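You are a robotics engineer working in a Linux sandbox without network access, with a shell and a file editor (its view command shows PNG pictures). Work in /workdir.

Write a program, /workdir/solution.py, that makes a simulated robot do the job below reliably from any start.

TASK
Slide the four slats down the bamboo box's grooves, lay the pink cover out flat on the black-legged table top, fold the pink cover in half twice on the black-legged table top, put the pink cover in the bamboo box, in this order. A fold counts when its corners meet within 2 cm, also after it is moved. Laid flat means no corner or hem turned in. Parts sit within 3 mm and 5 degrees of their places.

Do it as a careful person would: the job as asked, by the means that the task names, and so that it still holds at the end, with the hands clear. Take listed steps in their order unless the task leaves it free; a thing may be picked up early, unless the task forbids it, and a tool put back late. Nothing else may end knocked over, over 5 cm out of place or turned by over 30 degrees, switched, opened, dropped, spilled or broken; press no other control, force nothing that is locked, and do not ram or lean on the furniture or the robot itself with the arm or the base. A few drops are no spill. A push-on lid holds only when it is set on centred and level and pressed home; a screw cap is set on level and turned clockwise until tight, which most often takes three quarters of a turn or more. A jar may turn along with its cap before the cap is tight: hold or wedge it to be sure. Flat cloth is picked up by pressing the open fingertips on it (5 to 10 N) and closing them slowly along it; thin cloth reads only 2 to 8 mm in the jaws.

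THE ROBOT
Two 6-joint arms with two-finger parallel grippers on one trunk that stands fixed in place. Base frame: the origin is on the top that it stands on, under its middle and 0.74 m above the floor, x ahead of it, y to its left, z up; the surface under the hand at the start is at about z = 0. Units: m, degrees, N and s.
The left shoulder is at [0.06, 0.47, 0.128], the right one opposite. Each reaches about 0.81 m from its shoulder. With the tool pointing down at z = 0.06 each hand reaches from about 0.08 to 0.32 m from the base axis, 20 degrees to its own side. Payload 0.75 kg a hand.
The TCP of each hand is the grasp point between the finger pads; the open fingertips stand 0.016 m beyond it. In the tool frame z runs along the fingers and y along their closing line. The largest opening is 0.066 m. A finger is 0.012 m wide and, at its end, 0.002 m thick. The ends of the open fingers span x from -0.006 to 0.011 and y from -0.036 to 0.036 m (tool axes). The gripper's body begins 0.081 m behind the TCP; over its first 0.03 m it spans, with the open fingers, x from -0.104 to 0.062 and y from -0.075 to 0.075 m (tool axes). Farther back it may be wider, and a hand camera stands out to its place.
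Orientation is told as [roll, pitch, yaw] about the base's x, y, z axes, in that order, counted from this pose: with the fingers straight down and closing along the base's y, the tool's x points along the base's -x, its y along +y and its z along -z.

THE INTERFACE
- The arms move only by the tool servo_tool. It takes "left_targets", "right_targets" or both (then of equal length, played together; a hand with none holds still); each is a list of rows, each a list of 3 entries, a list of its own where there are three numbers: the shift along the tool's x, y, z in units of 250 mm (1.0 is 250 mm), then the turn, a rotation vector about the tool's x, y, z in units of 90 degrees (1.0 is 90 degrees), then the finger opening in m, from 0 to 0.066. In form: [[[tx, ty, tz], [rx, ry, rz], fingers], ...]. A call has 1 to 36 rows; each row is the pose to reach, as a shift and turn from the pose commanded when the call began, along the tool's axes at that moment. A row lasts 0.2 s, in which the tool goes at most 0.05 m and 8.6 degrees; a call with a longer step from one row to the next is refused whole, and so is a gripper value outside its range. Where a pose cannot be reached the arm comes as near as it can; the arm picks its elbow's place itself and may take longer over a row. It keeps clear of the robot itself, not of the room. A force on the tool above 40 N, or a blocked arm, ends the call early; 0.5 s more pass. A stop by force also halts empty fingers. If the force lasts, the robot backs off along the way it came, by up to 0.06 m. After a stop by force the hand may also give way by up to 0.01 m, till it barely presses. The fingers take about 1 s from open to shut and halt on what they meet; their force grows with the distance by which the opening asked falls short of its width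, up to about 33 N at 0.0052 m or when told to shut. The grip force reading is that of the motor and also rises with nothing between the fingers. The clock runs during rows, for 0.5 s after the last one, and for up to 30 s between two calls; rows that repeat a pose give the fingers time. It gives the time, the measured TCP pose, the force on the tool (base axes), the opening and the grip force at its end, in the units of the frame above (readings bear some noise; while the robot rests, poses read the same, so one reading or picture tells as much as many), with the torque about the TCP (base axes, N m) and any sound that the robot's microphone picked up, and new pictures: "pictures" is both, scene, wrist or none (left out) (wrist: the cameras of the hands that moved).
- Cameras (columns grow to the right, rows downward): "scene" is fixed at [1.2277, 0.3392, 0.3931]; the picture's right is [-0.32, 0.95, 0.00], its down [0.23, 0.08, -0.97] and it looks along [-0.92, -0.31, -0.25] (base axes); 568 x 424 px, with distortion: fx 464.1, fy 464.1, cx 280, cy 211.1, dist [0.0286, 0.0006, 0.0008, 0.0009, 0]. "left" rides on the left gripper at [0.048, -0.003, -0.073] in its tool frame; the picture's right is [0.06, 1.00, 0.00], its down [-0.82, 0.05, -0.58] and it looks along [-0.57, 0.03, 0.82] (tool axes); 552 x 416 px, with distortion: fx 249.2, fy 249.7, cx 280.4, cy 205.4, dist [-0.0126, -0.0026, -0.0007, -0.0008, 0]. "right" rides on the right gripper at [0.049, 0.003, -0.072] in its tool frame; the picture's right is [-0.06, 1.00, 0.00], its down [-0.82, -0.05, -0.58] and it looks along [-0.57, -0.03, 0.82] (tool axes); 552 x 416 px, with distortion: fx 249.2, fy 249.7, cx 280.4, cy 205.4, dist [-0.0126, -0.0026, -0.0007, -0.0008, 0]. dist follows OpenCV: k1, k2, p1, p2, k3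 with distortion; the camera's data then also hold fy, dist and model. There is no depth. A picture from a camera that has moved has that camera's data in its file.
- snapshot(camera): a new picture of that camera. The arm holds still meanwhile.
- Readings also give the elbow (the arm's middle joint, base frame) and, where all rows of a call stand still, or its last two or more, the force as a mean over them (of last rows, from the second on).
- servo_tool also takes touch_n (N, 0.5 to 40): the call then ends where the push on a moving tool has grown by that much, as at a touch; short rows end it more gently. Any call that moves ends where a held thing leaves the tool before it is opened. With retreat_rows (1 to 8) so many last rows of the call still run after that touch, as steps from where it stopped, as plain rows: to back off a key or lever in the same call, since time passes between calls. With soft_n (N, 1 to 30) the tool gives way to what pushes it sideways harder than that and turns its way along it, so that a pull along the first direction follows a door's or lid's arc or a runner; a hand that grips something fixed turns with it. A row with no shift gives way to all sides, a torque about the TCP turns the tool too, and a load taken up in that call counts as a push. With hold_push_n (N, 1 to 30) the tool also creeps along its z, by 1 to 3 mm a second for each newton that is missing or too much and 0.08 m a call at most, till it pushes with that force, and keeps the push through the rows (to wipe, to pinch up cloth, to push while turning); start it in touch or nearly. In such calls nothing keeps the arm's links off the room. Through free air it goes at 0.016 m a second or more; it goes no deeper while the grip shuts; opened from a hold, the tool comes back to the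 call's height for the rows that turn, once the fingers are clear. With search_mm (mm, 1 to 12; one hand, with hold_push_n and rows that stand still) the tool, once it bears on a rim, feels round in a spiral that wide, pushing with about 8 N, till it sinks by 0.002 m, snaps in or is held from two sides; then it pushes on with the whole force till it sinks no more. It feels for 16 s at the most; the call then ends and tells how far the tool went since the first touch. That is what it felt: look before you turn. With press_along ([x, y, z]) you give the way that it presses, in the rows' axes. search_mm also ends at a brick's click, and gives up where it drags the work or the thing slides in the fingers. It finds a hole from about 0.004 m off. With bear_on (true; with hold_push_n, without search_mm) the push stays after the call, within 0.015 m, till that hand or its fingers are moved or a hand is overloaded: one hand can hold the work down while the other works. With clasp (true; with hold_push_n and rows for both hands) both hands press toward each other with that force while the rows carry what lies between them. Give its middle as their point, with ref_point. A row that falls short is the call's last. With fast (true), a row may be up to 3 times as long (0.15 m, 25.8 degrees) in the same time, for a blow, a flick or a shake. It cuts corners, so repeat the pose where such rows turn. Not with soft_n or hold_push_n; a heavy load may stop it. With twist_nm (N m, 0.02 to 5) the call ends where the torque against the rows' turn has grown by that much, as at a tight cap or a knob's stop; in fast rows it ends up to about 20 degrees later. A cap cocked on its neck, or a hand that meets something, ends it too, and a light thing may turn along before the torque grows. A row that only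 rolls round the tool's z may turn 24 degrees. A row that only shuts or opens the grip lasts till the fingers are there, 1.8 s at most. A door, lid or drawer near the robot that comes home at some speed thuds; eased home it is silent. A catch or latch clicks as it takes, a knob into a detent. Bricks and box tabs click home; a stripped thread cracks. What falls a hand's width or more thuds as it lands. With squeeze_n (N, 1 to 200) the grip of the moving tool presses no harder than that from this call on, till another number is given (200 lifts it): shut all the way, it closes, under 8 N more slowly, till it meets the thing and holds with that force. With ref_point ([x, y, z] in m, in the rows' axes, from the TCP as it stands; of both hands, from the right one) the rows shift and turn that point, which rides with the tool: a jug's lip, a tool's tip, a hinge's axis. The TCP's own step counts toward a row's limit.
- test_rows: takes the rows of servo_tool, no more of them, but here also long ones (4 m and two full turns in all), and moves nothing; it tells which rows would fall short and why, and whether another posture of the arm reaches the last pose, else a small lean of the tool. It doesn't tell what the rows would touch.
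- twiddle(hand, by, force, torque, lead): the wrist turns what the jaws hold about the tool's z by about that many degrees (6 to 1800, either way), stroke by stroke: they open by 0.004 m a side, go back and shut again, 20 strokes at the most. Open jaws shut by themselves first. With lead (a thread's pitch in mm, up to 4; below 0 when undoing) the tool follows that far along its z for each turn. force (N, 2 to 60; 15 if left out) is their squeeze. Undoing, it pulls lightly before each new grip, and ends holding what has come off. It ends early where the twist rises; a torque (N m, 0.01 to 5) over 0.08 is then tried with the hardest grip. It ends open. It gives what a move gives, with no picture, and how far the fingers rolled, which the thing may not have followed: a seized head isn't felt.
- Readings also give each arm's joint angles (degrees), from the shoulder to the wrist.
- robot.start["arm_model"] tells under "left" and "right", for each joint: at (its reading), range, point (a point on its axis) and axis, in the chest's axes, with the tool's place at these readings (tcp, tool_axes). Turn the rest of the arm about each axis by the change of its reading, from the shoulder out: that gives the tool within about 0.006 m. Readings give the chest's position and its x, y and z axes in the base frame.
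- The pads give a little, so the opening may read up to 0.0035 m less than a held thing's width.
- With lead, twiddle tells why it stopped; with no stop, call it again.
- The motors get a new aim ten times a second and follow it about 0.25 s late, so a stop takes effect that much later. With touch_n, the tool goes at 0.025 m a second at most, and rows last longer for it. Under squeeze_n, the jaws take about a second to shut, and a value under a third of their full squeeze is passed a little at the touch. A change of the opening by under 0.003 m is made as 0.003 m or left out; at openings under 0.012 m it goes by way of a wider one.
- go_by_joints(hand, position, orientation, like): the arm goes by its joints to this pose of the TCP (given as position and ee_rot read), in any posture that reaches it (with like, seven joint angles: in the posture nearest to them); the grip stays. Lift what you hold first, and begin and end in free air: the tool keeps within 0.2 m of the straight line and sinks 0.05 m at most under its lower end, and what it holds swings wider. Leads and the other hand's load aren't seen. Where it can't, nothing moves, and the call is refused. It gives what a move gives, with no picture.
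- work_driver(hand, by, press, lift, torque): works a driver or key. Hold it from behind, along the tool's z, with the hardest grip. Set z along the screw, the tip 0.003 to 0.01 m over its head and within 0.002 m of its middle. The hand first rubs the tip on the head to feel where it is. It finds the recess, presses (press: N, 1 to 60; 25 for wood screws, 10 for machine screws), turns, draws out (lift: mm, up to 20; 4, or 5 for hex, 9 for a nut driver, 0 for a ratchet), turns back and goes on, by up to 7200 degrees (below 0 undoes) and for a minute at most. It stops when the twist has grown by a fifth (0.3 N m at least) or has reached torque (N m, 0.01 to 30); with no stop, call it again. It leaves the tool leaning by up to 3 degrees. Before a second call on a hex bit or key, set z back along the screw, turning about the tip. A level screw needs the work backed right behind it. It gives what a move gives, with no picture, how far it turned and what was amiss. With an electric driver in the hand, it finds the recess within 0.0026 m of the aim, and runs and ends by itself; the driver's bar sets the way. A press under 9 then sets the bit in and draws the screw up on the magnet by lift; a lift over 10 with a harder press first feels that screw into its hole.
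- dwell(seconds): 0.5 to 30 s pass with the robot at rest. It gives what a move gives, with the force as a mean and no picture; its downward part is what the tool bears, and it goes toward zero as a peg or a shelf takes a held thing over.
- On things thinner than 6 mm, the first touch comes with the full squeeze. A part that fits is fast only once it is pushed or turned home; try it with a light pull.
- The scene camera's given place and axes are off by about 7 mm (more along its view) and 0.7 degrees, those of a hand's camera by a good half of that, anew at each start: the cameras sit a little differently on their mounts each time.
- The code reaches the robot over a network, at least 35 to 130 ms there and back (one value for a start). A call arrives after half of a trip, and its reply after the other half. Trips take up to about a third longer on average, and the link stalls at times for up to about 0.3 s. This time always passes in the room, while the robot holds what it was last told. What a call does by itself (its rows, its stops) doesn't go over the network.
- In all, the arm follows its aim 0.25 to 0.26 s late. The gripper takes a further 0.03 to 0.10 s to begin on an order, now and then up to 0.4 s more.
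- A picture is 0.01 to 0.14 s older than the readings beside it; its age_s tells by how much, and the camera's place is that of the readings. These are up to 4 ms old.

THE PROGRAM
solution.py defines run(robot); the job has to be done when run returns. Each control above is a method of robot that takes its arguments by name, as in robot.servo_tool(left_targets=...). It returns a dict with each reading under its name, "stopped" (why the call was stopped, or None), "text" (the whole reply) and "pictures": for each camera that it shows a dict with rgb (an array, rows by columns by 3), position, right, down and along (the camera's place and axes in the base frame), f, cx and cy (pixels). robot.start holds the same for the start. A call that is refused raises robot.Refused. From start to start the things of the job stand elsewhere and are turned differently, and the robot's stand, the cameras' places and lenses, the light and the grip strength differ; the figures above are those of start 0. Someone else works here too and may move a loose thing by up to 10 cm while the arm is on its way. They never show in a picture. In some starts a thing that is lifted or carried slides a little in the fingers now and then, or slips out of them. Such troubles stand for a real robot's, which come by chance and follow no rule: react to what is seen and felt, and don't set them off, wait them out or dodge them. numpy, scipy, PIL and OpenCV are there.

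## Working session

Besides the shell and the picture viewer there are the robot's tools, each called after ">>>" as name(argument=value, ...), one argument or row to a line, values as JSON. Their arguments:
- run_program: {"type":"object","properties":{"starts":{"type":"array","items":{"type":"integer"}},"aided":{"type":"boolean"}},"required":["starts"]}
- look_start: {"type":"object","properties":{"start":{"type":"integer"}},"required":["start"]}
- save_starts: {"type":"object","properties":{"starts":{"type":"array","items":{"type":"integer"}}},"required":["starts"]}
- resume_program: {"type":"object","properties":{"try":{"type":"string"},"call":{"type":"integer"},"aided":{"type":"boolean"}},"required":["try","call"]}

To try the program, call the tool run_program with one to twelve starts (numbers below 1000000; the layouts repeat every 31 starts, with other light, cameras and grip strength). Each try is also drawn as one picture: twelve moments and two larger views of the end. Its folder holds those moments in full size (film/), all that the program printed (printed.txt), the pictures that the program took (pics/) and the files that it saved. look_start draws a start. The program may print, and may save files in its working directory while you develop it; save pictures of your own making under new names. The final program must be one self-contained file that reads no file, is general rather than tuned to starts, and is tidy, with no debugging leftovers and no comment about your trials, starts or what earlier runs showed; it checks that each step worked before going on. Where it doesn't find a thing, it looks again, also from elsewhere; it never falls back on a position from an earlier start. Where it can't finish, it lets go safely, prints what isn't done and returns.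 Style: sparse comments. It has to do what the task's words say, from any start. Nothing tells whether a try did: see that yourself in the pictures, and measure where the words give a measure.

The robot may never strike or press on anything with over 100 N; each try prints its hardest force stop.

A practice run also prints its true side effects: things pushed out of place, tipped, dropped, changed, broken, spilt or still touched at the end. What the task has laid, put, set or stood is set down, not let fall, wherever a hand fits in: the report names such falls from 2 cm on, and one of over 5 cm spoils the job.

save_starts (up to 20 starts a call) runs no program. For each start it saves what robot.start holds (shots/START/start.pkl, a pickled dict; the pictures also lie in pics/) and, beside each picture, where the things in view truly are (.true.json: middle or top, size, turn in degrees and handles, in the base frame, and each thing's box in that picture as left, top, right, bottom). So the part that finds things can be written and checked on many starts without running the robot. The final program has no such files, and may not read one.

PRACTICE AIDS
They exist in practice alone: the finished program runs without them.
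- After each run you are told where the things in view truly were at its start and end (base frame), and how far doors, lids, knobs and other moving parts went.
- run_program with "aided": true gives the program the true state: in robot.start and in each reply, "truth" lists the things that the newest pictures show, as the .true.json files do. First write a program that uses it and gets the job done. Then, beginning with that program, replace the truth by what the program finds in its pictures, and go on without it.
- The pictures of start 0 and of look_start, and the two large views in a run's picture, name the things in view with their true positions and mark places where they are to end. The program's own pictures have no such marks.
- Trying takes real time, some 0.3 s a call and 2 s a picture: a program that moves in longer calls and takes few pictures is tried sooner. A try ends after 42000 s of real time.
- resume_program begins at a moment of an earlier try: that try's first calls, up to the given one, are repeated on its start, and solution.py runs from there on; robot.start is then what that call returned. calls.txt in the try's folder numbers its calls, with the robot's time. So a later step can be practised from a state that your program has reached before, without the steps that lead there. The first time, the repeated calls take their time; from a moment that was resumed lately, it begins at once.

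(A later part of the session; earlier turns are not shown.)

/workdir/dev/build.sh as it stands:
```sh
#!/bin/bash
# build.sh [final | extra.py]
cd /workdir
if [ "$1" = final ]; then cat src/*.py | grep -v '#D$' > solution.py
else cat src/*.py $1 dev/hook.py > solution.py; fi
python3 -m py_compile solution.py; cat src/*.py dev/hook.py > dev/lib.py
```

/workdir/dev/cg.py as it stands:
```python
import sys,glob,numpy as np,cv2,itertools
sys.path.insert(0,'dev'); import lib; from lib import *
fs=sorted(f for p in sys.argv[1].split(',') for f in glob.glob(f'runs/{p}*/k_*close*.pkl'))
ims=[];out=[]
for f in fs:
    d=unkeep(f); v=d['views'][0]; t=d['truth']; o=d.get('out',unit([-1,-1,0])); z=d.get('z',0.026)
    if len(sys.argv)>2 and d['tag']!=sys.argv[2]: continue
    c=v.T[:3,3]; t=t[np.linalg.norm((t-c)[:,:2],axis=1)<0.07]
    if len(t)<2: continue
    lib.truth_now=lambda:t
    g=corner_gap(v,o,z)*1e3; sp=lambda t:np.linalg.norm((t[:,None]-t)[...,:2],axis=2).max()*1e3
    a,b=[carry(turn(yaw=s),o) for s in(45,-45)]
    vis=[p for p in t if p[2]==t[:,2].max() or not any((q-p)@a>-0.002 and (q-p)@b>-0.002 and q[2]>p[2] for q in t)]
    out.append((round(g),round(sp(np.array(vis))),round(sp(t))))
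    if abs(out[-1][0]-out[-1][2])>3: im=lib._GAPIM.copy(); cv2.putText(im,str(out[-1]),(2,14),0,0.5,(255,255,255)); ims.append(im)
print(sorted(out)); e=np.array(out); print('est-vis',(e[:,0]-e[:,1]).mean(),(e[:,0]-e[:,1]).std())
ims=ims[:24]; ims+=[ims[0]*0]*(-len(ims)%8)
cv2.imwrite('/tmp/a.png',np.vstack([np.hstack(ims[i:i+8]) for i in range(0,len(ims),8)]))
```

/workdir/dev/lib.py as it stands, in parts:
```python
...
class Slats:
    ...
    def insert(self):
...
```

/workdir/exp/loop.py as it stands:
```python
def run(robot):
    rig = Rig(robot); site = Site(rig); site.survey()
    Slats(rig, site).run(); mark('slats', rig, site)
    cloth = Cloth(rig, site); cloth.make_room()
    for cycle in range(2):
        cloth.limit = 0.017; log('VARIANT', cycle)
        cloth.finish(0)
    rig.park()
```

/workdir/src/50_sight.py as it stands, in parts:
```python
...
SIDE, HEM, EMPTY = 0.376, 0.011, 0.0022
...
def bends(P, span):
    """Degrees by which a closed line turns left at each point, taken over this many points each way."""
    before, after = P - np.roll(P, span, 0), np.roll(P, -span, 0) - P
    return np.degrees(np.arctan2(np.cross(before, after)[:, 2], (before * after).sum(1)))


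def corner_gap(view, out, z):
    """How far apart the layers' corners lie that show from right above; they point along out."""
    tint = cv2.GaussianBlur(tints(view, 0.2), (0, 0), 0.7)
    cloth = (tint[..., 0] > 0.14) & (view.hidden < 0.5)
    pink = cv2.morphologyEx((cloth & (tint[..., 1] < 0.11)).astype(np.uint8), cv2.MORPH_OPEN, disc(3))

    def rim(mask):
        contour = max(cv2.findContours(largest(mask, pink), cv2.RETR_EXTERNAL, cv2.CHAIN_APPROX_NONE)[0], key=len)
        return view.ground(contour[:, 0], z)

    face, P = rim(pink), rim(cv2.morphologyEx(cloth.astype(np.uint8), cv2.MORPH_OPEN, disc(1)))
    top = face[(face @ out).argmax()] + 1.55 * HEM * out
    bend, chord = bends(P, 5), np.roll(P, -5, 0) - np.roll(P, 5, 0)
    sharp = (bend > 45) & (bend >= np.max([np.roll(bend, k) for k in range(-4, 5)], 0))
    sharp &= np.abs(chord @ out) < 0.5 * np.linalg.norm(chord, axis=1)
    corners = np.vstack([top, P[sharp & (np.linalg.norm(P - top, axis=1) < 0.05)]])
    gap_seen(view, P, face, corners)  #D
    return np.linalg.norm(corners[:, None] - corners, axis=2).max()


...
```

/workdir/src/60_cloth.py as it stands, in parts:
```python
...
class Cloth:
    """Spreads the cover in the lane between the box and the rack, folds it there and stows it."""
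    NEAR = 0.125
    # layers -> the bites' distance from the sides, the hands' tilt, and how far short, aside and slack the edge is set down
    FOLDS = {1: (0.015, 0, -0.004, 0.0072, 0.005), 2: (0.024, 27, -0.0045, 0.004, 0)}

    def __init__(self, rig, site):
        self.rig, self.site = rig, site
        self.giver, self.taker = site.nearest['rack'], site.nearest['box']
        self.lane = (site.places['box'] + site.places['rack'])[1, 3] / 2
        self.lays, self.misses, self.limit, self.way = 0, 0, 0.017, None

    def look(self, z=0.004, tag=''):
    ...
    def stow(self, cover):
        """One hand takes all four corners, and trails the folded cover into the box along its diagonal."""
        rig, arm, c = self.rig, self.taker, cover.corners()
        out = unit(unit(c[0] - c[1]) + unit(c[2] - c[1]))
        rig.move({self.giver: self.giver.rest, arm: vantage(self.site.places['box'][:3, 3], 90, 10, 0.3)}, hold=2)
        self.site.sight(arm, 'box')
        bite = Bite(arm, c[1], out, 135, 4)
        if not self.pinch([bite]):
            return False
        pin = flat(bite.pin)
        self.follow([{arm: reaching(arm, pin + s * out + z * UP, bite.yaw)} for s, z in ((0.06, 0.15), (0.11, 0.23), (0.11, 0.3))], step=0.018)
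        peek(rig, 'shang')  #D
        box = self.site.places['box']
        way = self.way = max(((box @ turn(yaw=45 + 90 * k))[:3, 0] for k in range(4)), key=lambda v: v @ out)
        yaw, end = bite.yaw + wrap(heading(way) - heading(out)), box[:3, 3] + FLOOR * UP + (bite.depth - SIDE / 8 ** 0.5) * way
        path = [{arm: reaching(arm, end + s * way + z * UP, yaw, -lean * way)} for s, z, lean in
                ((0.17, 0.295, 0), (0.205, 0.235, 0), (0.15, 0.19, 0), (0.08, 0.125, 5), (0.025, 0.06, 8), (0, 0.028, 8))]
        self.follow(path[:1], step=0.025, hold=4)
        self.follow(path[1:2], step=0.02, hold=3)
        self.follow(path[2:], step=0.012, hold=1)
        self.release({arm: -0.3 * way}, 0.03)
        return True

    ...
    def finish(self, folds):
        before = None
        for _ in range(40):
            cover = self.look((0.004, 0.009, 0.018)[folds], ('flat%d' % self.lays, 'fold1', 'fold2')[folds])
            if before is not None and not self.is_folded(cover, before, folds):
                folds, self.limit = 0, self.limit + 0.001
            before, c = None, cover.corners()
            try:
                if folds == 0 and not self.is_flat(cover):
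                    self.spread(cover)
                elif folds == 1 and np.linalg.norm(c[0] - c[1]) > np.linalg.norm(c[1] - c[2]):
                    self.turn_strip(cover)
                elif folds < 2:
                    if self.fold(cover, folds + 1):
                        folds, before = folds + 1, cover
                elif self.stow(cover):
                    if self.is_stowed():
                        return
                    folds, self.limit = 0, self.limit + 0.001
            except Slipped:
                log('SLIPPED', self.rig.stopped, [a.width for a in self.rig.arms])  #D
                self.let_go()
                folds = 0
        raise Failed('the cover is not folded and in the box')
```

```bash
cd /workdir && cp -r src old/src_ctx11a && dev/build.sh exp/loop.py && python3 dev/cg.py 055 && cat dev/hook.py && cat dev/mc.py
```

```text
[(1, 0, 4), (1, 0, 5), (1, 0, 8), (1, 0, 8), (1, 9, 9), (2, 0, 1), (2, 0, 4), (2, 0, 4), (2, 0, 6), (2, 0, 9), (2, 4, 4), (2, 5, 5), (2, 13, 13), (3, 0, 2), (3, 0, 2), (3, 3, 3), (3, 10, 10), (4, 0, 3), (5, 0, 3), (5, 3, 3), (5, 9, 9), (5, 10, 10), (6, 5, 5), (6, 6, 6), (7, 5, 19), (7, 8, 8), (8, 6, 13), (8, 11, 11), (8, 11, 11), (9, 6, 7), (9, 7, 7), (9, 9, 9), (9, 10, 10), (10, 8, 8), (10, 9, 9), (10, 9, 9), (10, 10, 10), (10, 11, 11), (10, 12, 12), (10, 17, 17), (11, 7, 7), (11, 9, 9), (11, 9, 9), (11, 10, 10), (11, 11, 11), (11, 11, 11), (11, 11, 11), (11, 11, 11), (11, 12, 13), (12, 9, 9), (12, 9, 13), (12, 10, 10), (12, 10, 15), (12, 11, 11), (12, 11, 14), (12, 12, 12), (12, 12, 12), (12, 12, 15), (12, 12, 18), (12, 13, 13), (12, 13, 14), (13, 10, 12), (13, 11, 11), (13, 11, 11), (13, 13, 13), (13, 13, 13), (13, 14, 14), (13, 14, 15), (14, 11, 14), (14, 12, 12), (14, 13, 14), (14, 14, 16), (14, 16, 16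), (14, 16, 16), (15, 12, 12), (15, 13, 13), (15, 13, 13), (15, 14, 14), (15, 14, 14), (15, 14, 14), (15, 14, 14), (15, 15, 15), (15, 15, 15), (15, 15, 15), (16, 13, 13), (16, 13, 13), (16, 14, 14), (16, 14, 14), (16, 14, 14), (16, 14, 14), (16, 15, 15), (16, 15, 15), (16, 15, 15), (16, 17, 17), (16, 18, 18), (17, 13, 13), (17, 14, 14), (17, 15, 15), (17, 15, 22), (17, 16, 16), (17, 16, 16), (17, 16, 18), (17, 16, 18), (18, 16, 16), (18, 17, 17), (18, 17, 17), (18, 18, 18), (18, 20, 20), (19, 16, 16), (19, 17, 18), (19, 18, 18), (19, 19, 19), (20, 17, 17), (20, 20, 20), (21, 19, 19), (21, 20, 20), (22, 20, 20), (23, 23, 23), (41, 14, 15), (44, 18, 18), (48, 10, 22)]
est-vis 1.3140495867768596 5.266505824628597
import pickle as _pk, time as _tm
_LOG = []; _DBG = []
def r1(v): return [round(float(x), 1) for x in np.ravel(v)]
def log(*a):
    _DBG.append(' '.join(str(x) for x in a))
def show(name, im):
    cv2.imwrite(f'd_{len(_LOG):03d}_{name}.png', im)
def draw(fit, k=1):
    v = fit.view
    im = cv2.resize(v.rgb[..., ::-1], None, fx=k, fy=k, interpolation=cv2.INTER_CUBIC)
    ok = fit.shape.visible(carry(inv(fit.T), v.T[:3, 3]))
    for u in v.pixels(carry(fit.T, fit.shape.P[ok])): cv2.circle(im, tuple(int(round(x)) for x in (u + .5) * k - .5), 0 if k < 3 else 1, (255, 255, 0), -1)
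    return im
def truth(name):
    for kind, kw, rep in _LOG[::-1]:
        t = [x for x in rep.get('truth', []) if x['name'] == name and 'top' not in x]
        if t or rep.get('pictures'): return t
    return []
class _Rec:
    def __init__(s, robot):
        s.r = robot; s.start = robot.start; s.Refused = robot.Refused; _LOG.append(('start', {}, dict(robot.start)))
    def __getattr__(s, n):
        def f(**kw):
            rep = getattr(s.r, n)(**kw); _LOG.append((n, kw, dict(rep)))
            if n == 'snapshot': log('  snap', len(_LOG) - 1, kw['camera'])
            return rep
        return f
_run = run
def run(robot):
    t0 = _tm.time()
    try: _run(_Rec(robot))
    except Exception:
        import traceback; log(traceback.format_exc()); print(traceback.format_exc()[-120:])
    finally:
        log('real time', round(_tm.time() - t0), 'cpu', round(_tm.process_time()))
        open('dbg.txt', 'w').write('\n'.join(_DBG) + '\n')
        for n, kw, rep in _LOG:
            if rep.get('pictures'): rep['pictures'] = {c: dict(p, rgb=cv2.imencode('.png', np.asarray(p['rgb']))[1]) for c, p in rep['pictures'].items()}
        _pk.dump(_LOG, open('log.pkl', 'wb'))
_MARKS = {}
_BASE = globals().get('_BASE', 0)
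def mark(name, rig, site, **extra):
    arms = {a.name: dict(a.__dict__) for a in rig.arms}
    _MARKS[name] = dict(call=_BASE + len(_LOG) - 1, arms=arms, places=dict(site.places), walls=list(site.walls), slots=list(site.slots),
                        nearest={n: a.name for n, a in site.nearest.items()}, extra=extra)
    log('MARK', name, _MARKS[name]['call'])
    _pk.dump(_MARKS, open('marks.pkl', 'wb'))
def restore(robot, st):
    rig = Rig.__new__(Rig); rig.robot = robot; rig.stopped = None
    for n, d in st['arms'].items():
        a = Arm.__new__(Arm); a.__dict__.update(d); a.rest = tool((0.3, 0.38 * a.side, 0.24)); setattr(rig, n, a)
    rig.arms = [rig.left, rig.right]
    site = Site(rig); site.places = dict(st['places']); site.walls = list(st['walls']); site.slots = list(st['slots'])
    site.nearest = {n: getattr(rig, a) for n, a in st['nearest'].items()}
    return rig, site
def cloth_truth(tag=''):
    t = truth('pink cover')
    if t:
        log('TRUE', tag, (np.array(t[0]['own_corners']) * 1e3).round().astype(int).tolist(), t[0]['lies_open'], t[0]['top_z'], {k: v for k, v in t[0].items() if k not in ('name', 'centre', 'corners', 'own_corners', 'lies_open', 'top_z', 'box')})
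        return np.array(t[0]['own_corners'])
def film(rig, tag, cams=('scene',)):
    for c in cams[::-1]:
        p = rig.robot.snapshot(camera=c)['pictures'][c]
        show(tag + '_' + c, np.asarray(p['rgb'])[..., 2::-1])
    return cloth_truth(tag)
def peek(rig, tag, cams=('scene',)):
    return film(rig, tag, cams)
def top_view(cover, views, z=0.005, box=(0.06, 0.56, -0.31, 0.21), res=0.00125):
    X, Y = np.meshgrid(np.arange(box[0], box[1], res), np.arange(box[2], box[3], res), indexing='ij')
    G = np.stack([X, Y, 0 * X + z], -1); im = np.zeros(G.shape, np.uint8); near = np.full(X.shape, np.inf)
    for v in views:
        uv, d = v.pixels(G), np.linalg.norm(G - v.T[:3, 3], axis=2)
        ok = v.inside(uv) & (sample(v.hidden, uv) < 0.01) & (d < near)
        near[ok] = d[ok]; im[ok] = sample(v.rgb, uv)[ok][:, ::-1]
    px = lambda p: (int(round((p[1] - box[2]) / res)), int(round((p[0] - box[0]) / res)))
    for p, h in zip(cover.outline[::2], cover.hem[::2]): cv2.circle(im, px(p), 0, (0, 160, 0) if h else (0, 0, 255), -1)
    return im, px
def seen(tag, cover, views, cloth):
    im, px = top_view(cover, views, cover.z, *([(0.06, 0.56, -0.62, -0.1)] if tag == 'end' else [])); c = cover.corners()
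    if tag == 'fold1' and np.linalg.norm(c[0] - c[1]) < np.linalg.norm(c[1] - c[2]): tag = 'turned'
    t = cloth_truth(tag)
    log('SEEN', tag, len(views), (cover.corners()[:, :2] * 1e3).round().astype(int).tolist(), (cover.face()[:, :2] * 1e3).round().astype(int).tolist())
    if t is not None:
        for p in t: cv2.circle(im, px(p), 3, (255, 0, 0), 1)
    show('top_' + tag, im[::-1, ::-1].copy())
    keep(tag, views, t, cloth)
    mark(tag, cloth.rig, cloth.site, lane=cloth.lane)
def stray_seen(S, rig, site):
    out = []
    for v, m in zip(S.views, S.maps):
        im = v.rgb[..., ::-1].copy(); im[m > 0.5] = im[m > 0.5] // 2 + [0, 100, 0]; im[np.abs(m) < 0.05] //= 2
        for u in v.pixels(carry(S.T, slat_shape(v, S.T).P)): cv2.circle(im, tuple(u.round().astype(int).tolist()), 1, (255, 255, 0), -1)
        out.append(im[:300, 60:500])
    show('stray', np.hstack(out[:4]))
    ts = sorted(truth('side slat'), key=lambda t: np.linalg.norm(S.T[:3, 3] - t['centre']))[:1]
    log('CLOSE', S.support.round(2), r1(S.T[:3, 3] * 1e3), [(r1((S.T[:3, 3] - t['centre']) * 1e3), round(wrap(heading(S.T[:3, 0]) - t['yaw'], 180), 1), round(abs(wrap(math.degrees(math.acos(S.T[2, 2])), 180))), round(abs(wrap(t['tilt'], 180)))) for t in ts])
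    mark('stray%d' % len(_MARKS), rig, site)
def keep(tag, views, t, cloth, **more):
    vs = [dict(png=cv2.imencode('.png', v.rgb)[1], T=v.T, K=v.K, dist=v.dist, hidden=cv2.imencode('.png', v.hidden.astype(np.uint8))[1]) for v in views]
    _pk.dump(dict(tag=tag, views=vs, truth=t, box=cloth.site.places['box'], **more), open(f'k_{len(_LOG):04d}_{tag}.pkl', 'wb'))
def unkeep(f):
    d = _pk.load(open(f, 'rb')); out = []
    for x in d['views']:
        v = View.__new__(View); v.rgb = cv2.imdecode(x['png'], 1); v.T, v.K, v.dist = x['T'], x['K'], x['dist']
        v.hidden = cv2.imdecode(x['hidden'], 0).astype(np.float32); v.image = cv2.GaussianBlur(v.rgb.astype(np.float32), (0, 0), 0.7)
        v.height, v.width = v.rgb.shape[:2]; out.append(v)
    d['views'] = out
    return d
def truth_now():
    t = truth('pink cover')
    return np.array(t[0]['own_corners']) if t else None
def gap_seen(view, P, face, corners):
    im = cv2.resize(view.rgb[..., ::-1], None, fx=2, fy=2, interpolation=cv2.INTER_CUBIC); px = lambda p: tuple(((view.pixels(p) + .5) * 2).round().astype(int).tolist())
    for p in np.vstack([P[::3], face[::3]]): cv2.circle(im, px(p), 0, (0, 160, 0), -1)
    for p in corners: cv2.circle(im, px(p), 5, (0, 0, 255), 1)
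    t = truth_now()
    if t is not None:
        for p in t: cv2.circle(im, px(p), 2, (255, 0, 0), -1)
    g = np.linalg.norm(corners[:, None] - corners, axis=2).max()
    log('GAP', round(g * 1e3, 1), r1((corners[1:] - corners[0])[:, :2] * 1e3))
    globals()['_GAPIM'] = cv2.getRectSubPix(im, (220, 220), tuple(map(float, px(corners[0]))))
    if _LOG: show('gap', _GAPIM)
import glob,re,ast,numpy as np,sys,itertools
np.set_printoptions(precision=1,suppress=True,linewidth=200)
F={};S=[]
for p in sys.argv[1].split(','):
  for d in sorted(glob.glob(f'runs/{p}*')):
    T={}; var=''
    for l in open(d+'/dbg.txt'):
        if l.startswith('VARIANT') and p=='054': var=l.split()[1]
        m=re.match(r'TRUE (\S+) (\[\[.*\]\])',l)
        if not m: continue
        k=re.sub(r'flat\d+','flat',m[1]); T[k]=np.array(ast.literal_eval(m[2]),float)
        if k=='flat': c=T[k]; mm=c.mean(0); o=np.argsort([(np.degrees(np.arctan2(*(q-mm)[1::-1]))-90)%360 for q in c])[[0,3,2,1]]
        if k=='fold2': f=T[k][o]; f=(f-f[0])[:,:2]; F.setdefault(p+var,[]).append(f) if np.abs(f).max()<40 else 0
        if k=='end':
            e=T[k][o]; e=(e-e[0])[:,:2]
            if np.abs(e-f).max()<40: S.append(e-f)
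S=np.array(S); M=np.mean(F['055'],0); D=np.vstack([np.array(F[k])-np.mean(F[k],0) for k in F if k[:3] in('054','055')])
print(len(D),len(S),M.ravel(),D.std(0).ravel(),'\nstow',S.mean(0).ravel(),S.std(0).ravel())
rng=np.random.default_rng(0); N=40000
d=D[rng.integers(len(D),size=N)]+rng.normal(0,1,(N,4,2)); s=S[rng.integers(len(S),size=N)]+rng.normal(0,1,(N,4,2))
def sp(P,vis=None):
    X=np.linalg.norm(P[:,:,None]-P[:,None],axis=3)
    return (X if vis is None else X*vis[:,:,None]*vis[:,None]).max((1,2))
def seen(P):
    vis=np.ones((N,4))
    for i in range(3):
        for j in range(i+1,4): vis[:,i]*=~((P[:,j]<=P[:,i]+1.5).all(1))
    return sp(P,vis)+rng.normal(0.5,1.5,N)
n2=rng.normal(0,2.2,(N,4,2))
for short,aside,y in ((0,0,0),(2,0,0),(4,0,0),(6,0,0),(4,0,-2),(4,0,2),(3,-2,0),(5,2,0)):
    f=M+d+np.array([[0,0],[-aside,0],[short,y],[short-aside,y]]); e=f+s; bad=sp(e)>20; a,b=seen(f),seen(e); h=np.linalg.norm((f+n2)[:,0]-(f+n2)[:,2],axis=1)
    print((short,aside,y),'bad %.1f'%(bad.mean()*100),*['| %d/%d/%d acc %2.0f fail %.1f'%(l1,hl,l2,100*ok.mean(),100*bad[ok].mean()) for l1,hl,l2 in ((17,99,17),(20,99,17),(20,14,17),(20,14,18)) for ok in [(a<l1)&(b<l2)&(h<hl)]])
```

```bash
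cd /workdir && python3 - <<'E'
import sys; sys.path.insert(0,'dev'); from ed import sub
sub('50_sight.py',
("""    corners = np.vstack([top, P[sharp & (np.linalg.norm(P - top, axis=1) < 0.05)]])
""","""    corners = np.vstack([top, P[sharp & (np.linalg.norm(P - top, axis=1) < np.where(bends(P, 12) > 45, 0.05, 0.028))]])
"""))
sub('60_cloth.py',
("2: (0.024, 27, -0.0045, 0.004, 0)}","2: (0.024, 27, -0.001, 0.004, 0)}"),
("(bite.depth - SIDE / 8 ** 0.5) * way","(bite.depth - SIDE / 8 ** 0.5 - 0.007) * way"),
("for _ in range(40):","for _ in range(120):"))
E
dev/build.sh exp/loop.py && python3 dev/cg.py 055 | tail -c 700; python3 dev/cg.py 051,054 | tail -c 900; python3 dev/fs.py 055 q | tail -50
```

```text
, 16, 16), (15, 12, 12), (15, 13, 13), (15, 13, 13), (15, 14, 14), (15, 14, 14), (15, 14, 14), (15, 14, 14), (15, 15, 15), (15, 15, 15), (15, 15, 15), (16, 13, 13), (16, 13, 13), (16, 14, 14), (16, 14, 14), (16, 14, 14), (16, 14, 14), (16, 14, 15), (16, 15, 15), (16, 15, 15), (16, 15, 15), (16, 17, 17), (16, 18, 18), (17, 13, 13), (17, 14, 14), (17, 15, 15), (17, 15, 22), (17, 16, 16), (17, 16, 16), (17, 16, 18), (17, 16, 18), (18, 16, 16), (18, 17, 17), (18, 17, 17), (18, 18, 18), (18, 20, 20), (19, 16, 16), (19, 17, 18), (19, 18, 18), (19, 18, 18), (19, 19, 19), (20, 17, 17), (20, 20, 20), (21, 19, 19), (21, 20, 20), (22, 20, 20), (23, 23, 23)]
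est-vis 0.6033057851239669 2.372289541102864
 (12, 13, 13), (12, 13, 13), (13, 9, 9), (13, 10, 11), (13, 11, 11), (13, 11, 11), (13, 11, 18), (13, 12, 12), (13, 12, 12), (13, 12, 12), (13, 13, 13), (13, 13, 13), (13, 13, 14), (13, 13, 14), (13, 13, 18), (13, 14, 14), (13, 15, 15), (13, 17, 17), (13, 19, 19), (14, 10, 10), (14, 10, 14), (14, 12, 12), (14, 13, 13), (14, 13, 13), (14, 13, 13), (14, 13, 13), (14, 14, 14), (14, 14, 14), (14, 14, 18), (15, 13, 13), (15, 13, 13), (15, 13, 15), (15, 13, 22), (15, 14, 14), (15, 14, 14), (15, 14, 15), (15, 15, 15), (15, 15, 15), (16, 13, 13), (16, 13, 13), (16, 16, 24), (16, 17, 17), (17, 15, 18), (17, 16, 16), (17, 16, 16), (17, 16, 16), (17, 17, 17), (17, 17, 17), (17, 17, 22), (18, 14, 14), (18, 16, 21), (18, 17, 17), (18, 19, 19), (19, 16, 16), (19, 16, 19), (19, 17, 19), (20, 18, 18), (21, 19, 19), (22, 22, 22), (24, 22, 22), (35, 34, 34)]
est-vis 0.47244094488188976 2.1547485435387985
1 0 18 med [ 2.2  4.5 -3.7 11. ] sd [5.1 3.3 3.1 3.7]
1 1 16 med [ 3.9  3.  -4.  11.5] sd [5.  3.7 2.8 2.9]
end 0 13 med [ -7.    0.  -10.    2.    3.    2.   15.1] sd [3.8 4.3 5.4 5.5 6.8 5.3 4. ]
end 1 11 med [-7.   3.  -9.   3.   3.   2.  15.1] sd [3.5 7.5 3.6 7.5 5.1 8.3 2.9]
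est1 34 med [ 2.9  4.5 -0.2  7.9] sd [5.7 2.8 3.5 2.4]
est2 29 med [-0.6  6.4  4.6 -0.2] sd [2.9 1.5 4.1 6.2]
fold2 0 15 med [ -4.    1.  -12.    2.   -1.    5.   14.3] sd [2.8 4.4 4.7 3.9 5.4 4.5 2.5]
fold2 1 14 med [ -2.5   2.5 -10.    2.    1.5   2.5  14.1] sd [2.4 5.3 4.1 4.1 5.5 5.8 3.3]
t 29 med [ -3.   2. -11.  -3.] sd [2.8 4.9 2.4 2.9]
```

```bash
cd /workdir && grep -h "TRUE end" runs/055*/dbg.txt | cut -c1-200 | head -30; cat dev/fs.py
```

```text
TRUE end [[216, -482, 19], [212, -473, 25], [221, -476, 33], [232, -481, 12]] 0.26 0.042 {}
TRUE end [[225, -482, 12], [225, -479, 37], [212, -469, 23], [212, -469, 17]] 0.25 0.053 {}
TRUE end [[222, -485, 12], [214, -476, 15], [218, -485, 21], [221, -491, 31]] 0.26 0.043 {}
TRUE end [[243, -483, 14], [228, -480, 31], [221, -480, 20], [235, -485, 21]] 0.25 0.045 {}
TRUE end [[225, -479, 33], [238, -472, 13], [227, -468, 13], [220, -477, 20]] 0.24 0.048 {}
TRUE end [[225, -489, 12], [228, -493, 30], [216, -491, 23], [216, -491, 17]] 0.25 0.039 {}
TRUE end [[226, -480, 12], [220, -476, 16], [219, -477, 27], [232, -478, 35]] 0.25 0.04 {}
TRUE end [[213, -468, 16], [220, -475, 12], [224, -466, 38], [210, -469, 21]] 0.26 0.047 {}
TRUE end [[222, -483, 12], [226, -479, 32], [212, -477, 25], [211, -481, 20]] 0.25 0.041 {}
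TRUE end [[226, -490, 12], [219, -489, 20], [214, -494, 26], [226, -493, 36]] 0.25 0.046 {}
TRUE end [[227, -489, 35], [211, -486, 29], [212, -479, 20], [219, -494, 12]] 0.26 0.042 {}
TRUE end [[216, -484, 16], [222, -484, 12], [230, -472, 37], [216, -479, 24]] 0.27 0.041 {}
TRUE end [[217, -476, 12], [230, -476, 32], [216, -475, 24], [215, -476, 18]] 0.25 0.041 {}
TRUE end [[218, -485, 17], [215, -469, 24], [228, -472, 33], [223, -483, 12]] 0.26 0.044 {}
TRUE end [[217, -481, 15], [227, -479, 12], [232, -469, 38], [215, -475, 26]] 0.26 0.041 {}
TRUE end [[211, -473, 17], [218, -474, 12], [218, -472, 38], [212, -472, 25]] 0.26 0.055 {}
TRUE end [[213, -487, 17], [222, -478, 12], [225, -489, 38], [211, -488, 23]] 0.26 0.043 {}
TRUE end [[220, -483, 12], [219, -484, 18], [208, -481, 25], [223, -485, 36]] 0.25 0.046 {}
TRUE end [[214, -476, 18], [207, -475, 23], [219, -480, 30], [216, -493, 12]] 0.27 0.047 {}
TRUE end [[224, -486, 31], [220, -480, 12], [218, -484, 17], [210, -482, 23]] 0.25 0.047 {}
TRUE end [[225, -486, 12], [225, -487, 33], [214, -486, 22], [217, -485, 17]] 0.26 0.044 {}
TRUE end [[217, -479, 18], [213, -473, 26], [219, -478, 33], [218, -482, 12]] 0.26 0.041 {}
TRUE end [[234, -495, 12], [241, -499, 36], [226, -497, 24], [227, -498, 18]] 0.26 0.041 {}
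TRUE end [[233, -487, 12], [236, -498, 33], [224, -492, 22], [227, -488, 17]] 0.26 0.043 {}
"""fs.py RUNPREFIX [q]: per cycle, fold offsets by truth (layers ordered bottom..top) with the estimates"""
import sys,glob,re,ast,numpy as np,itertools
np.set_printoptions(precision=1,suppress=True,linewidth=200)
A={}
for d in sorted([x for p in sys.argv[1].split(',') for x in glob.glob(f'/workdir/runs/{p}*')],key=lambda d:(d.split('/')[-1][:3],int(d.split('start')[1]))):
    out=[]; o=None; name=d.split('/')[-1].replace('start',''); lines=[]; lays=''; var=''
    for l in open(d+'/dbg.txt'):
        l=l.replace('np.float64','')
        if l.startswith('FETCH'): lays+='f'
        if l.startswith('LAID'): lays+='L'
        if l.startswith('SLIPPED'): out.append('SLIP')
        if l.startswith('VARIANT'): var=l.split()[1]
        if l.startswith('  STOP') and 'passed its limit' in l: out.append('STOP')
        if l.startswith('FOLDED'): e=ast.literal_eval(l[l.index('['):]); out.append('~%d,%d %d,%d'%tuple(np.round(e))); A.setdefault('est'+l[7],[]).append(e)
        if l.startswith('GAP'): out.append('~'+l.split()[1])
        m=re.match(r'TRUE (\S+) (\[\[.*\]\]) (\S+)',l)
        if not m: continue
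        tag,c=m[1],np.array(ast.literal_eval(m[2]))
        if tag.startswith('flat'):
            m=c.mean(0); o=np.argsort([(np.degrees(np.arctan2(*(p-m)[1::-1]))-90)%360 for p in c])
            if any('|' in x for x in out): lines.append(out); out=[]
        elif o is None: continue
        elif tag=='fold1':
            c=c[o]; u=(c[0]-c[1])[:2]/np.linalg.norm((c[0]-c[1])[:2]); R=np.array([[u[1],-u[0]],u]); e=np.r_[R@(c[3]-c[0])[:2],R@(c[2]-c[1])[:2]]
            out.append(var+' '+lays+' | 1: L%d,%d R%d,%d'%tuple(e.round())); lays=''; A.setdefault('1 '+var,[]).append(e)
        elif tag=='turned': c=c[o]; e=np.r_[(c[3]-c[0])[:2],(c[2]-c[1])[:2]]; A.setdefault('t',[]).append(e)
        elif tag in('fold2','end'):
            c=c[o][[0,3,2,1]]; e=c[1:]-c[0]; sp=max(np.linalg.norm((a-b)[:2]) for a,b in itertools.combinations(c,2))
            out.append(f'| {tag[0] if tag!="fold2" else 2}: '+' '.join('%d,%d'%tuple(x[:2]) for x in e)+f' [{sp:.0f}]'); A.setdefault(tag+' '+var,[]).append(np.r_[e[:,:2].ravel(),sp])
    if len(sys.argv)<3:
        for x in lines+[out+[lays]]: print(name,' '.join(x))
for k,v in sorted(A.items()):
    v=np.array(v); med=np.median(v,0); print(k,len(v),'med',med,'sd',np.sqrt(np.minimum((v-med)**2,15**2).mean(0)))
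```

```bash
cd /workdir && ls runs | tail -12; ls runs/055_*8 | head -20; cat src/35_survey.py
```

```text
056_start26
056_start27
056_start28
056_start29
057_start0
057_start1
057_start2
057_start3
057_start4
057_start5
057_start6
057_start7
calls.txt
d_042_box.png
d_044_rack.png
d_051_pass.png
d_064_box.png
d_064_watch.png
d_069_box.png
d_069_watch.png
d_071_box.png
d_071_watch.png
d_073_box.png
d_073_watch.png
d_075_box.png
d_075_watch.png
d_077_box.png
d_077_watch.png
d_079_box.png
d_079_watch.png
d_082_box.png
d_084_box.png
# ---------------------------------------------------------------- finding the box and the rack

def vantage(target, yaw, pitch, distance, roll=0.0):
    """The pose from which a hand's camera has the target just clear of the fingertips."""
    T = tool((0, 0, 0), yaw, pitch, roll)
    return pose(target - carry(T, np.array([0.048, 0, -0.073]) + distance * np.array([-0.375, 0, 0.927]))) @ T


class Site:
    """Where the box and the rack stand and what they hold."""
    PERIOD = {'box': 90, 'rack': 180}

    def __init__(self, rig):
        self.rig = rig
        self.places, self.nearest, self.fits = {}, {}, []
        self.walls, self.slots = [], [0, 1, 2, 3]

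    def shape(self, name):
        return box_shape(self.walls) if name == 'box' else rack_shape(self.slots)

    def find(self):
        rig = self.rig
        for x, y, yaw in ((0.32, 0.3, 0), (0.32, 0.2, 20), (0.32, 0.35, -30), (0.45, 0.33, 0), (0.25, 0.45, 0), (0.22, 0.2, 40)):
            rig.move({a: vantage((x, y * a.side, 0), yaw * a.side, 12, 0.36) for a in rig.arms}, grip=OPEN, hold=2)
            for arm in rig.arms:
                if arm in self.nearest.values():
                    continue
                view = rig.look(arm)
                fits = {n: search(view, self.shape(n), p, 8, 4) for n, p in self.PERIOD.items() if n not in self.places}
                log('find', {n: (round(float(f.score), 2), f.count, len(f.shape.P)) for n, f in fits.items()})  #D
                name = max(fits, key=lambda n: fits[n].quality)
                if fits[name].score > 0.7 and fits[name].quality > 0.55:
                    self.places[name], self.nearest[name] = on_table(fits[name].T), arm
                    self.fits.append((name, fits[name]))
            if len(self.places) == 2:
                return calibrate(rig.arms, self.fits, self.places)
        raise Failed('the %s was not found' % ' and the '.join(n for n in self.PERIOD if n not in self.places))

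    def lessons(self, arm, name):
        return sum(fit.view.arm is arm and key.startswith(name) for key, fit in self.fits)

    def learn(self, arm, name, mm, degrees):
        """Adds one picture of a thing to the calibration."""
        view, T, shape = self.rig.look(arm), self.places[name], self.shape(name)
        known = self.lessons(arm, name) > 1
        fit = best_fit(view, shape, T, view.doubt(T, mm, degrees if known else 1.5 * degrees), tries=25)
        if fit.score < 0.6:
            found = search(view, shape, self.PERIOD[name], mm, degrees, T)
            if found.score > 0.7 and found.quality > 0.5:
                fit = found
                if np.linalg.norm(gap(T, fit.T)[:3]) > (0.025 if known else 0.06):
                    earlier = '%s %d' % (name, len(self.places))
                    self.fits = [(earlier if key == name else key, f) for key, f in self.fits]
                    self.places[earlier], self.places[name] = T, on_table(fit.T)
        e = gap(view.hand, T @ inv(fit.T) @ view.hand)  #D
        log('learn', arm.name, name, round(fit.score, 2), fit.count, r1(e[:3] * 1e3), np.round(np.degrees(e[3:]), 2))  #D
        if fit.score > (0.64 if known else 0.68) and fit.quality > 0.45:
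            self.fits.append((name, fit))
            calibrate(self.rig.arms, self.fits, self.places)

    def sight(self, arm, name, slat=None):
        """Fits a thing in a new picture, past a slat at this pose, and follows it if it has been moved."""
        view, T, shape = self.rig.look(arm), self.places[name], self.shape(name)
        if slat is not None:
            corners = carry(inv(T) @ slat, CUBE * SLAT)
            shape.blocks.append([corners.min(0), corners.max(0)])
        fit = best_fit(view, shape, T, view.doubt(T, 2, 0.5) + spread((3, 3, 0), (0, 0, 1.2)), 0.72, 6)
        if fit.score < 0.55 or fit.count < 120:
            found = search(view, shape, self.PERIOD[name], 2, 0.6, T)
            log('search', name, round(fit.score, 2), fit.count, round(found.score, 2), found.count, r1(gap(T, found.T)[:3] * 1e3))  #D
            if found.score > max(0.55, fit.score + 0.1) and found.count > 120:
                fit = found
        e = gap(self.places[name], fit.T)  #D
        log('sight', arm.name, name, round(fit.score, 2), fit.count, round(fit.quality, 2), r1(e[:3] * 1e3), np.round(np.degrees(e[3:]), 2))  #D
        show(name, draw(fit))  #D
        if fit.score > 0.45 and fit.count > 120:
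            self.places[name] = on_table(fit.T)
        return fit

    def survey(self):
        """Views both things from many sides, which calibrates the arms against the table and each other."""
        rig = self.rig
        self.find()
        tour = ((0, 0, 0, 0.3), (25, 15, -15, 0.3), (70, 10, 0, 0.28), (90, 0, 15, 0.26), (20, 22, 22, 0.27),
                (-60, 5, 0, 0.3), (-15, -15, -15, 0.26))
        for k, (yaw, pitch, roll, distance) in enumerate(2 * tour):
            goals = {arm: vantage(self.places[name][:3, 3], yaw * arm.side, pitch, distance, roll * arm.side)
                     for name, arm in self.nearest.items() if k < len(tour) or self.lessons(arm, name) < 6}
            goals = {a: T for a, T in goals.items() if a.margin(T) > 3}
            if goals:
                rig.move(goals, hold=2)
            for name, arm in self.nearest.items():
                if arm in goals:
                    self.learn(arm, name, 5, 2)
        rig.move({a: a.rest for a in rig.arms})
        for name, other in self.nearest.items():
            arm = rig.other(other)
            for x, yaw, pitch in ((0.32, -90, -30), (0.22, -65, -25), (0.36, -110, -20), (0.28, -80, -35), (0.34, -100, -28)):
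                if self.lessons(arm, name) < 3:
                    rig.move({arm: tool((x, 0.02 * arm.side, 0.22), yaw * arm.side, pitch)}, hold=2)
                    self.learn(arm, name, 14, 1.2)
            rig.move({arm: arm.rest})
        for k, (name, fit) in enumerate(self.fits):
            again = Fit(fit.view, fit.shape, self.places[name], fit.view.doubt(self.places[name], 2, 0.5))
            self.fits[k] = name, max(fit, again, key=lambda f: f.score)
        calibrate(rig.arms, self.fits, self.places)
        log('chi', [round(f.chi) for n, f in self.fits])  #D
        for a in rig.arms: log(a.name, r1(np.degrees(a.offsets)), r1(a.base[:3] * 1e3), np.round(np.degrees(a.base[3:]), 2), r1(a.mount[:3] * 1e3), np.round(np.degrees(a.mount[3:]), 2))  #D
        for n, T in self.places.items(): log(n, r1(T[:2, 3] * 1e3), round(heading(T[:3, 0]), 2))  #D
```

```bash
cd /workdir && python3 dev/fs.py 055 | head -42 | cut -c1-210
```

```text
055_12 0 LL | 1: L5,5 R0,11 ~3,6 5,6 ~9.4 ~8.1 | 2: -5,0 -10,7 0,6 [12] ~2,5 9,-1 ~12.7 | e: -16,-1 -20,8 -11,5 [22] ~47.5
055_12 0 fLL | 1: L9,8 R2,16 ~8,10 7,14 ~14.8 ~14.3 | 2: -8,9 -10,10 -1,6 [14] ~-1,4 13,-8 ~13.1 | e: -13,13 -13,13 0,3 [18] ~16.0
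055_12 STOP STOP 1 ffLL | 1: L9,4 R1,11 ~11,3 5,8 ~9.9 ~8.5 | 2: -4,9 -4,1 0,-3 [13] ~-8,6 7,-13 ~8.4 | e: -8,9 -4,0 -1,-6 [17] ~9.6 
055_13 0 L | 1: L0,8 R-4,10 ~-2,7 -3,6 ~0.8 ~10.9 | 2: -6,-1 -18,2 -8,2 [18] ~-4,7 -1,3 ~11.8 | e: -8,-2 -22,3 -15,3 [22] ~16.5
055_13 SLIP SLIP STOP SLIP 1 fffffffLLL | 1: L13,2 R-3,15 ~15,2 2,10 ~16.7 ~16.1 | 2: -2,14 -7,4 4,4 [14] ~1,5 3,-12 ~12.1 | e: -11,4 -18,-5 -13,-7 [19] ~7.2 
055_14 0 L | 1: L1,8 R-2,9 ~-1,7 0,4 ~1.4 ~9.1 | 2: -7,1 -13,-1 -4,-3 [13] ~-4,9 5,1 ~11.9 | e: -9,-2 -9,-2 3,-4 [12] ~11.8
055_14 SLIP SLIP SLIP 1 fLfffLL | 1: L0,1 R-5,11 ~9,4 -1,9 ~2.3 ~14.0 | 2: -2,0 -10,-1 0,1 [10] ~2,7 4,0 ~12.4 | e: -6,4 -7,3 6,2 [13] ~15.6 
055_15 0 L | 1: L3,10 R-7,19 ~1,10 -1,10 ~3.1 ~20.0
055_15 SLIP SLIP 0 fLfLLfLLL | 1: L13,5 R-2,16 ~15,4 2,12 ~14.8 ~13.7 | 2: -4,12 -8,8 8,13 [17] ~1,5 12,-2 ~17.8 | e: -7,7 -10,6 4,9 [14] ~15.5
055_15 SLIP STOP SLIP SLIP 1 ffffffLLLLL | 1: L4,7 R-5,12 ~9,4 0,8 ~10.0 ~12.8 | 2: -5,4 -17,5 -7,4 [18] ~1,6 4,-1 ~17.6
055_15 STOP SLIP 1 fLffLLL | 1: L5,11 R-3,8 ~0,11 -1,5 ~2.4 ~10.1 | 2: -10,3 -14,6 -2,7 [15] ~1,9 10,4 ~15.4 | e: -11,2 -10,6 4,4 [15] ~16.8 
055_16 0 LL | 1: L3,4 R-8,10 ~-1,5 1,5 ~2.1 ~11.9 | 2: -3,0 -17,6 0,10 [18] ~0,6 5,5 ~19.2
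055_16 0 LL | 1: L5,1 R-4,14 ~2,4 -4,10 ~6.2 ~15.7 | 2: -2,2 -11,-3 -4,5 [11] ~-1,7 1,0 ~11.3 | e: -7,1 -12,-4 0,-3 [13] ~11.4
055_16 1 fLfLL | 1: L12,7 R-6,13 ~13,6 3,5 ~16.0 ~15.1 | 2: -5,12 -13,3 1,1 [14] ~1,9 2,-6 ~16.3 | e: -7,15 -8,8 8,5 [18] ~17.0 
055_17 0 L | 1: L1,4 R-9,18 ~0,3 0,8 ~1.4 ~21.4
055_17 0 ffffLLLL | 1: L-3,2 R-4,10 ~1,5 -3,8 ~2.1 ~10.7 | 2: -2,-3 -5,-1 8,5 [14] ~3,7 7,9 ~16.0 | e: -6,0 -6,5 8,12 [18] ~44.5
055_17 0 fLL | 1: L16,6 R-8,8 ~16,6 -6,12 ~19.6 ~11.5
055_17 0 fLL | 1: L2,0 R0,10 ~6,3 1,9 ~3.0 ~9.3 | 2: 0,1 -3,-2 11,2 [15] ~-2,6 11,-1 ~16.0 | e: -2,0 -1,1 13,0 [15] ~40.8
055_17 0 fLL | 1: L-3,4 R-8,11 ~3,5 -1,8 ~1.2 ~15.1 | 2: -6,-2 -12,2 1,5 [13] ~-1,6 3,4 ~16.4 | e: -5,-2 -8,14 5,11 [16] ~18.7
055_17 1 ffLL | 1: L12,4 R-10,17 ~10,8 -5,12 ~15.3 ~19.2
055_17 1 fL | 1: L1,3 R-6,15 ~2,5 0,11 ~4.9 ~17.8 | 2: -2,1 -5,-2 13,7 [20] ~2,7 14,6 ~22.5
055_17 SLIP SLIP 1 LfLffLLLL | 1: L-4,4 R-9,13 ~-2,4 -4,8 ~2.4 ~17.1 | 2: -3,-4 -13,5 9,10 [23] ~0,8 3,13 ~22.7
055_17 1 LLfLLL | 1: L0,2 R-8,16 ~3,4 0,10 ~2.9 ~18.9 | 2: -2,1 -7,6 8,13 [17] ~-1,5 12,12 ~17.9 | e: -10,-2 -12,4 5,10 [19] ~21.3
055_17 1 fL | 1: L4,13 R-1,6 ~3,12 -7,7 ~15.1 ~6.4 
055_18 SLIP SLIP 0 LfLfLffffLLL | 1: L8,1 R-3,17 ~9,2 2,11 ~6.9 ~16.0 | 2: 0,8 -4,5 5,7 [9] ~1,8 7,1 ~11.7 | e: -7,1 -6,2 0,2 [7] ~9.3
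055_18 1 ffL | 1: L3,3 R-3,10 ~4,1 0,7 ~2.4 ~11.2 | 2: -3,2 -3,-5 10,-3 [14] ~-4,8 8,-4 ~12.1 | e: -9,-9 -11,-10 3,-11 [15] ~13.2 
055_19 0 L | 1: L-1,4 R-4,8 ~0,0 -5,6 ~2.0 ~9.7 | 2: -3,-3 -17,5 -3,5 [18] ~2,6 1,4 ~17.4
055_19 STOP 0 fLL | 1: L2,-2 R-2,11 ~4,3 -1,8 ~3.3 ~9.8 | 2: 1,1 -15,1 -1,-1 [16] ~-1,5 5,-6 ~14.3 | e: -1,-1 -12,2 3,-2 [16] ~17.0
055_19 SLIP 1 ffLLLL | 1: L9,3 R-3,11 ~8,4 1,8 ~11.0 ~12.8 | 2: -2,8 -9,-4 2,-3 [14] ~-3,6 8,-10 ~13.8 | e: -2,17 -9,18 3,13 [20] ~17.7
055_19 1 ffLfLLL | 1: L3,1 R-5,8 ~2,3 3,7 ~4.7 ~5.5 | 2: -1,2 -12,-1 2,-3 [14] ~2,10 7,-2 ~16.6 | e: -2,-4 -10,-2 4,-6 [15] ~15.3 
055_20 0 L | 1: L2,9 R-4,8 ~1,6 -4,6 ~1.1 ~11.1 | 2: -6,2 -15,0 -5,0 [15] ~-2,7 3,2 ~11.9 | e: -8,1 -11,0 0,-1 [11] ~12.8
055_20 1 fLL | 1: L7,2 R-3,12 ~12,1 6,8 ~11.0 ~10.3 | 2: -2,8 -10,7 0,5 [12] ~-2,4 2,-5 ~12.0 | e: -1,3 -5,9 1,4 [10] ~5.1 
055_21 0 L | 1: L1,9 R-7,11 ~0,7 -7,10 ~1.6 ~14.6 | 2: -7,-1 -14,-1 -1,-3 [14] ~-2,6 4,1 ~14.4 | e: -7,-3 -8,-2 7,-4 [15] ~14.9
055_21 SLIP SLIP 1 ffLLL | 1: L-1,3 R-3,11 ~5,8 1,11 ~4.3 ~11.4 | 2: -4,0 -14,-4 -3,-9 [15] ~-10,8 4,-2 ~11.9 | e: -6,-1 -9,-5 3,-11 [13] ~13.4 
1 0 18 med [ 2.2  4.5 -3.7 11. ] sd [5.1 3.3 3.1 3.7]
1 1 16 med [ 3.9  3.  -4.  11.5] sd [5.  3.7 2.8 2.9]
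end 0 13 med [ -7.    0.  -10.    2.    3.    2.   15.1] sd [3.8 4.3 5.4 5.5 6.8 5.3 4. ]
end 1 11 med [-7.   3.  -9.   3.   3.   2.  15.1] sd [3.5 7.5 3.6 7.5 5.1 8.3 2.9]
est1 34 med [ 2.9  4.5 -0.2  7.9] sd [5.7 2.8 3.5 2.4]
est2 29 med [-0.6  6.4  4.6 -0.2] sd [2.9 1.5 4.1 6.2]
fold2 0 15 med [ -4.    1.  -12.    2.   -1.    5.   14.3] sd [2.8 4.4 4.7 3.9 5.4 4.5 2.5]
fold2 1 14 med [ -2.5   2.5 -10.    2.    1.5   2.5  14.1] sd [2.4 5.3 4.1 4.1 5.5 5.8 3.3]
```

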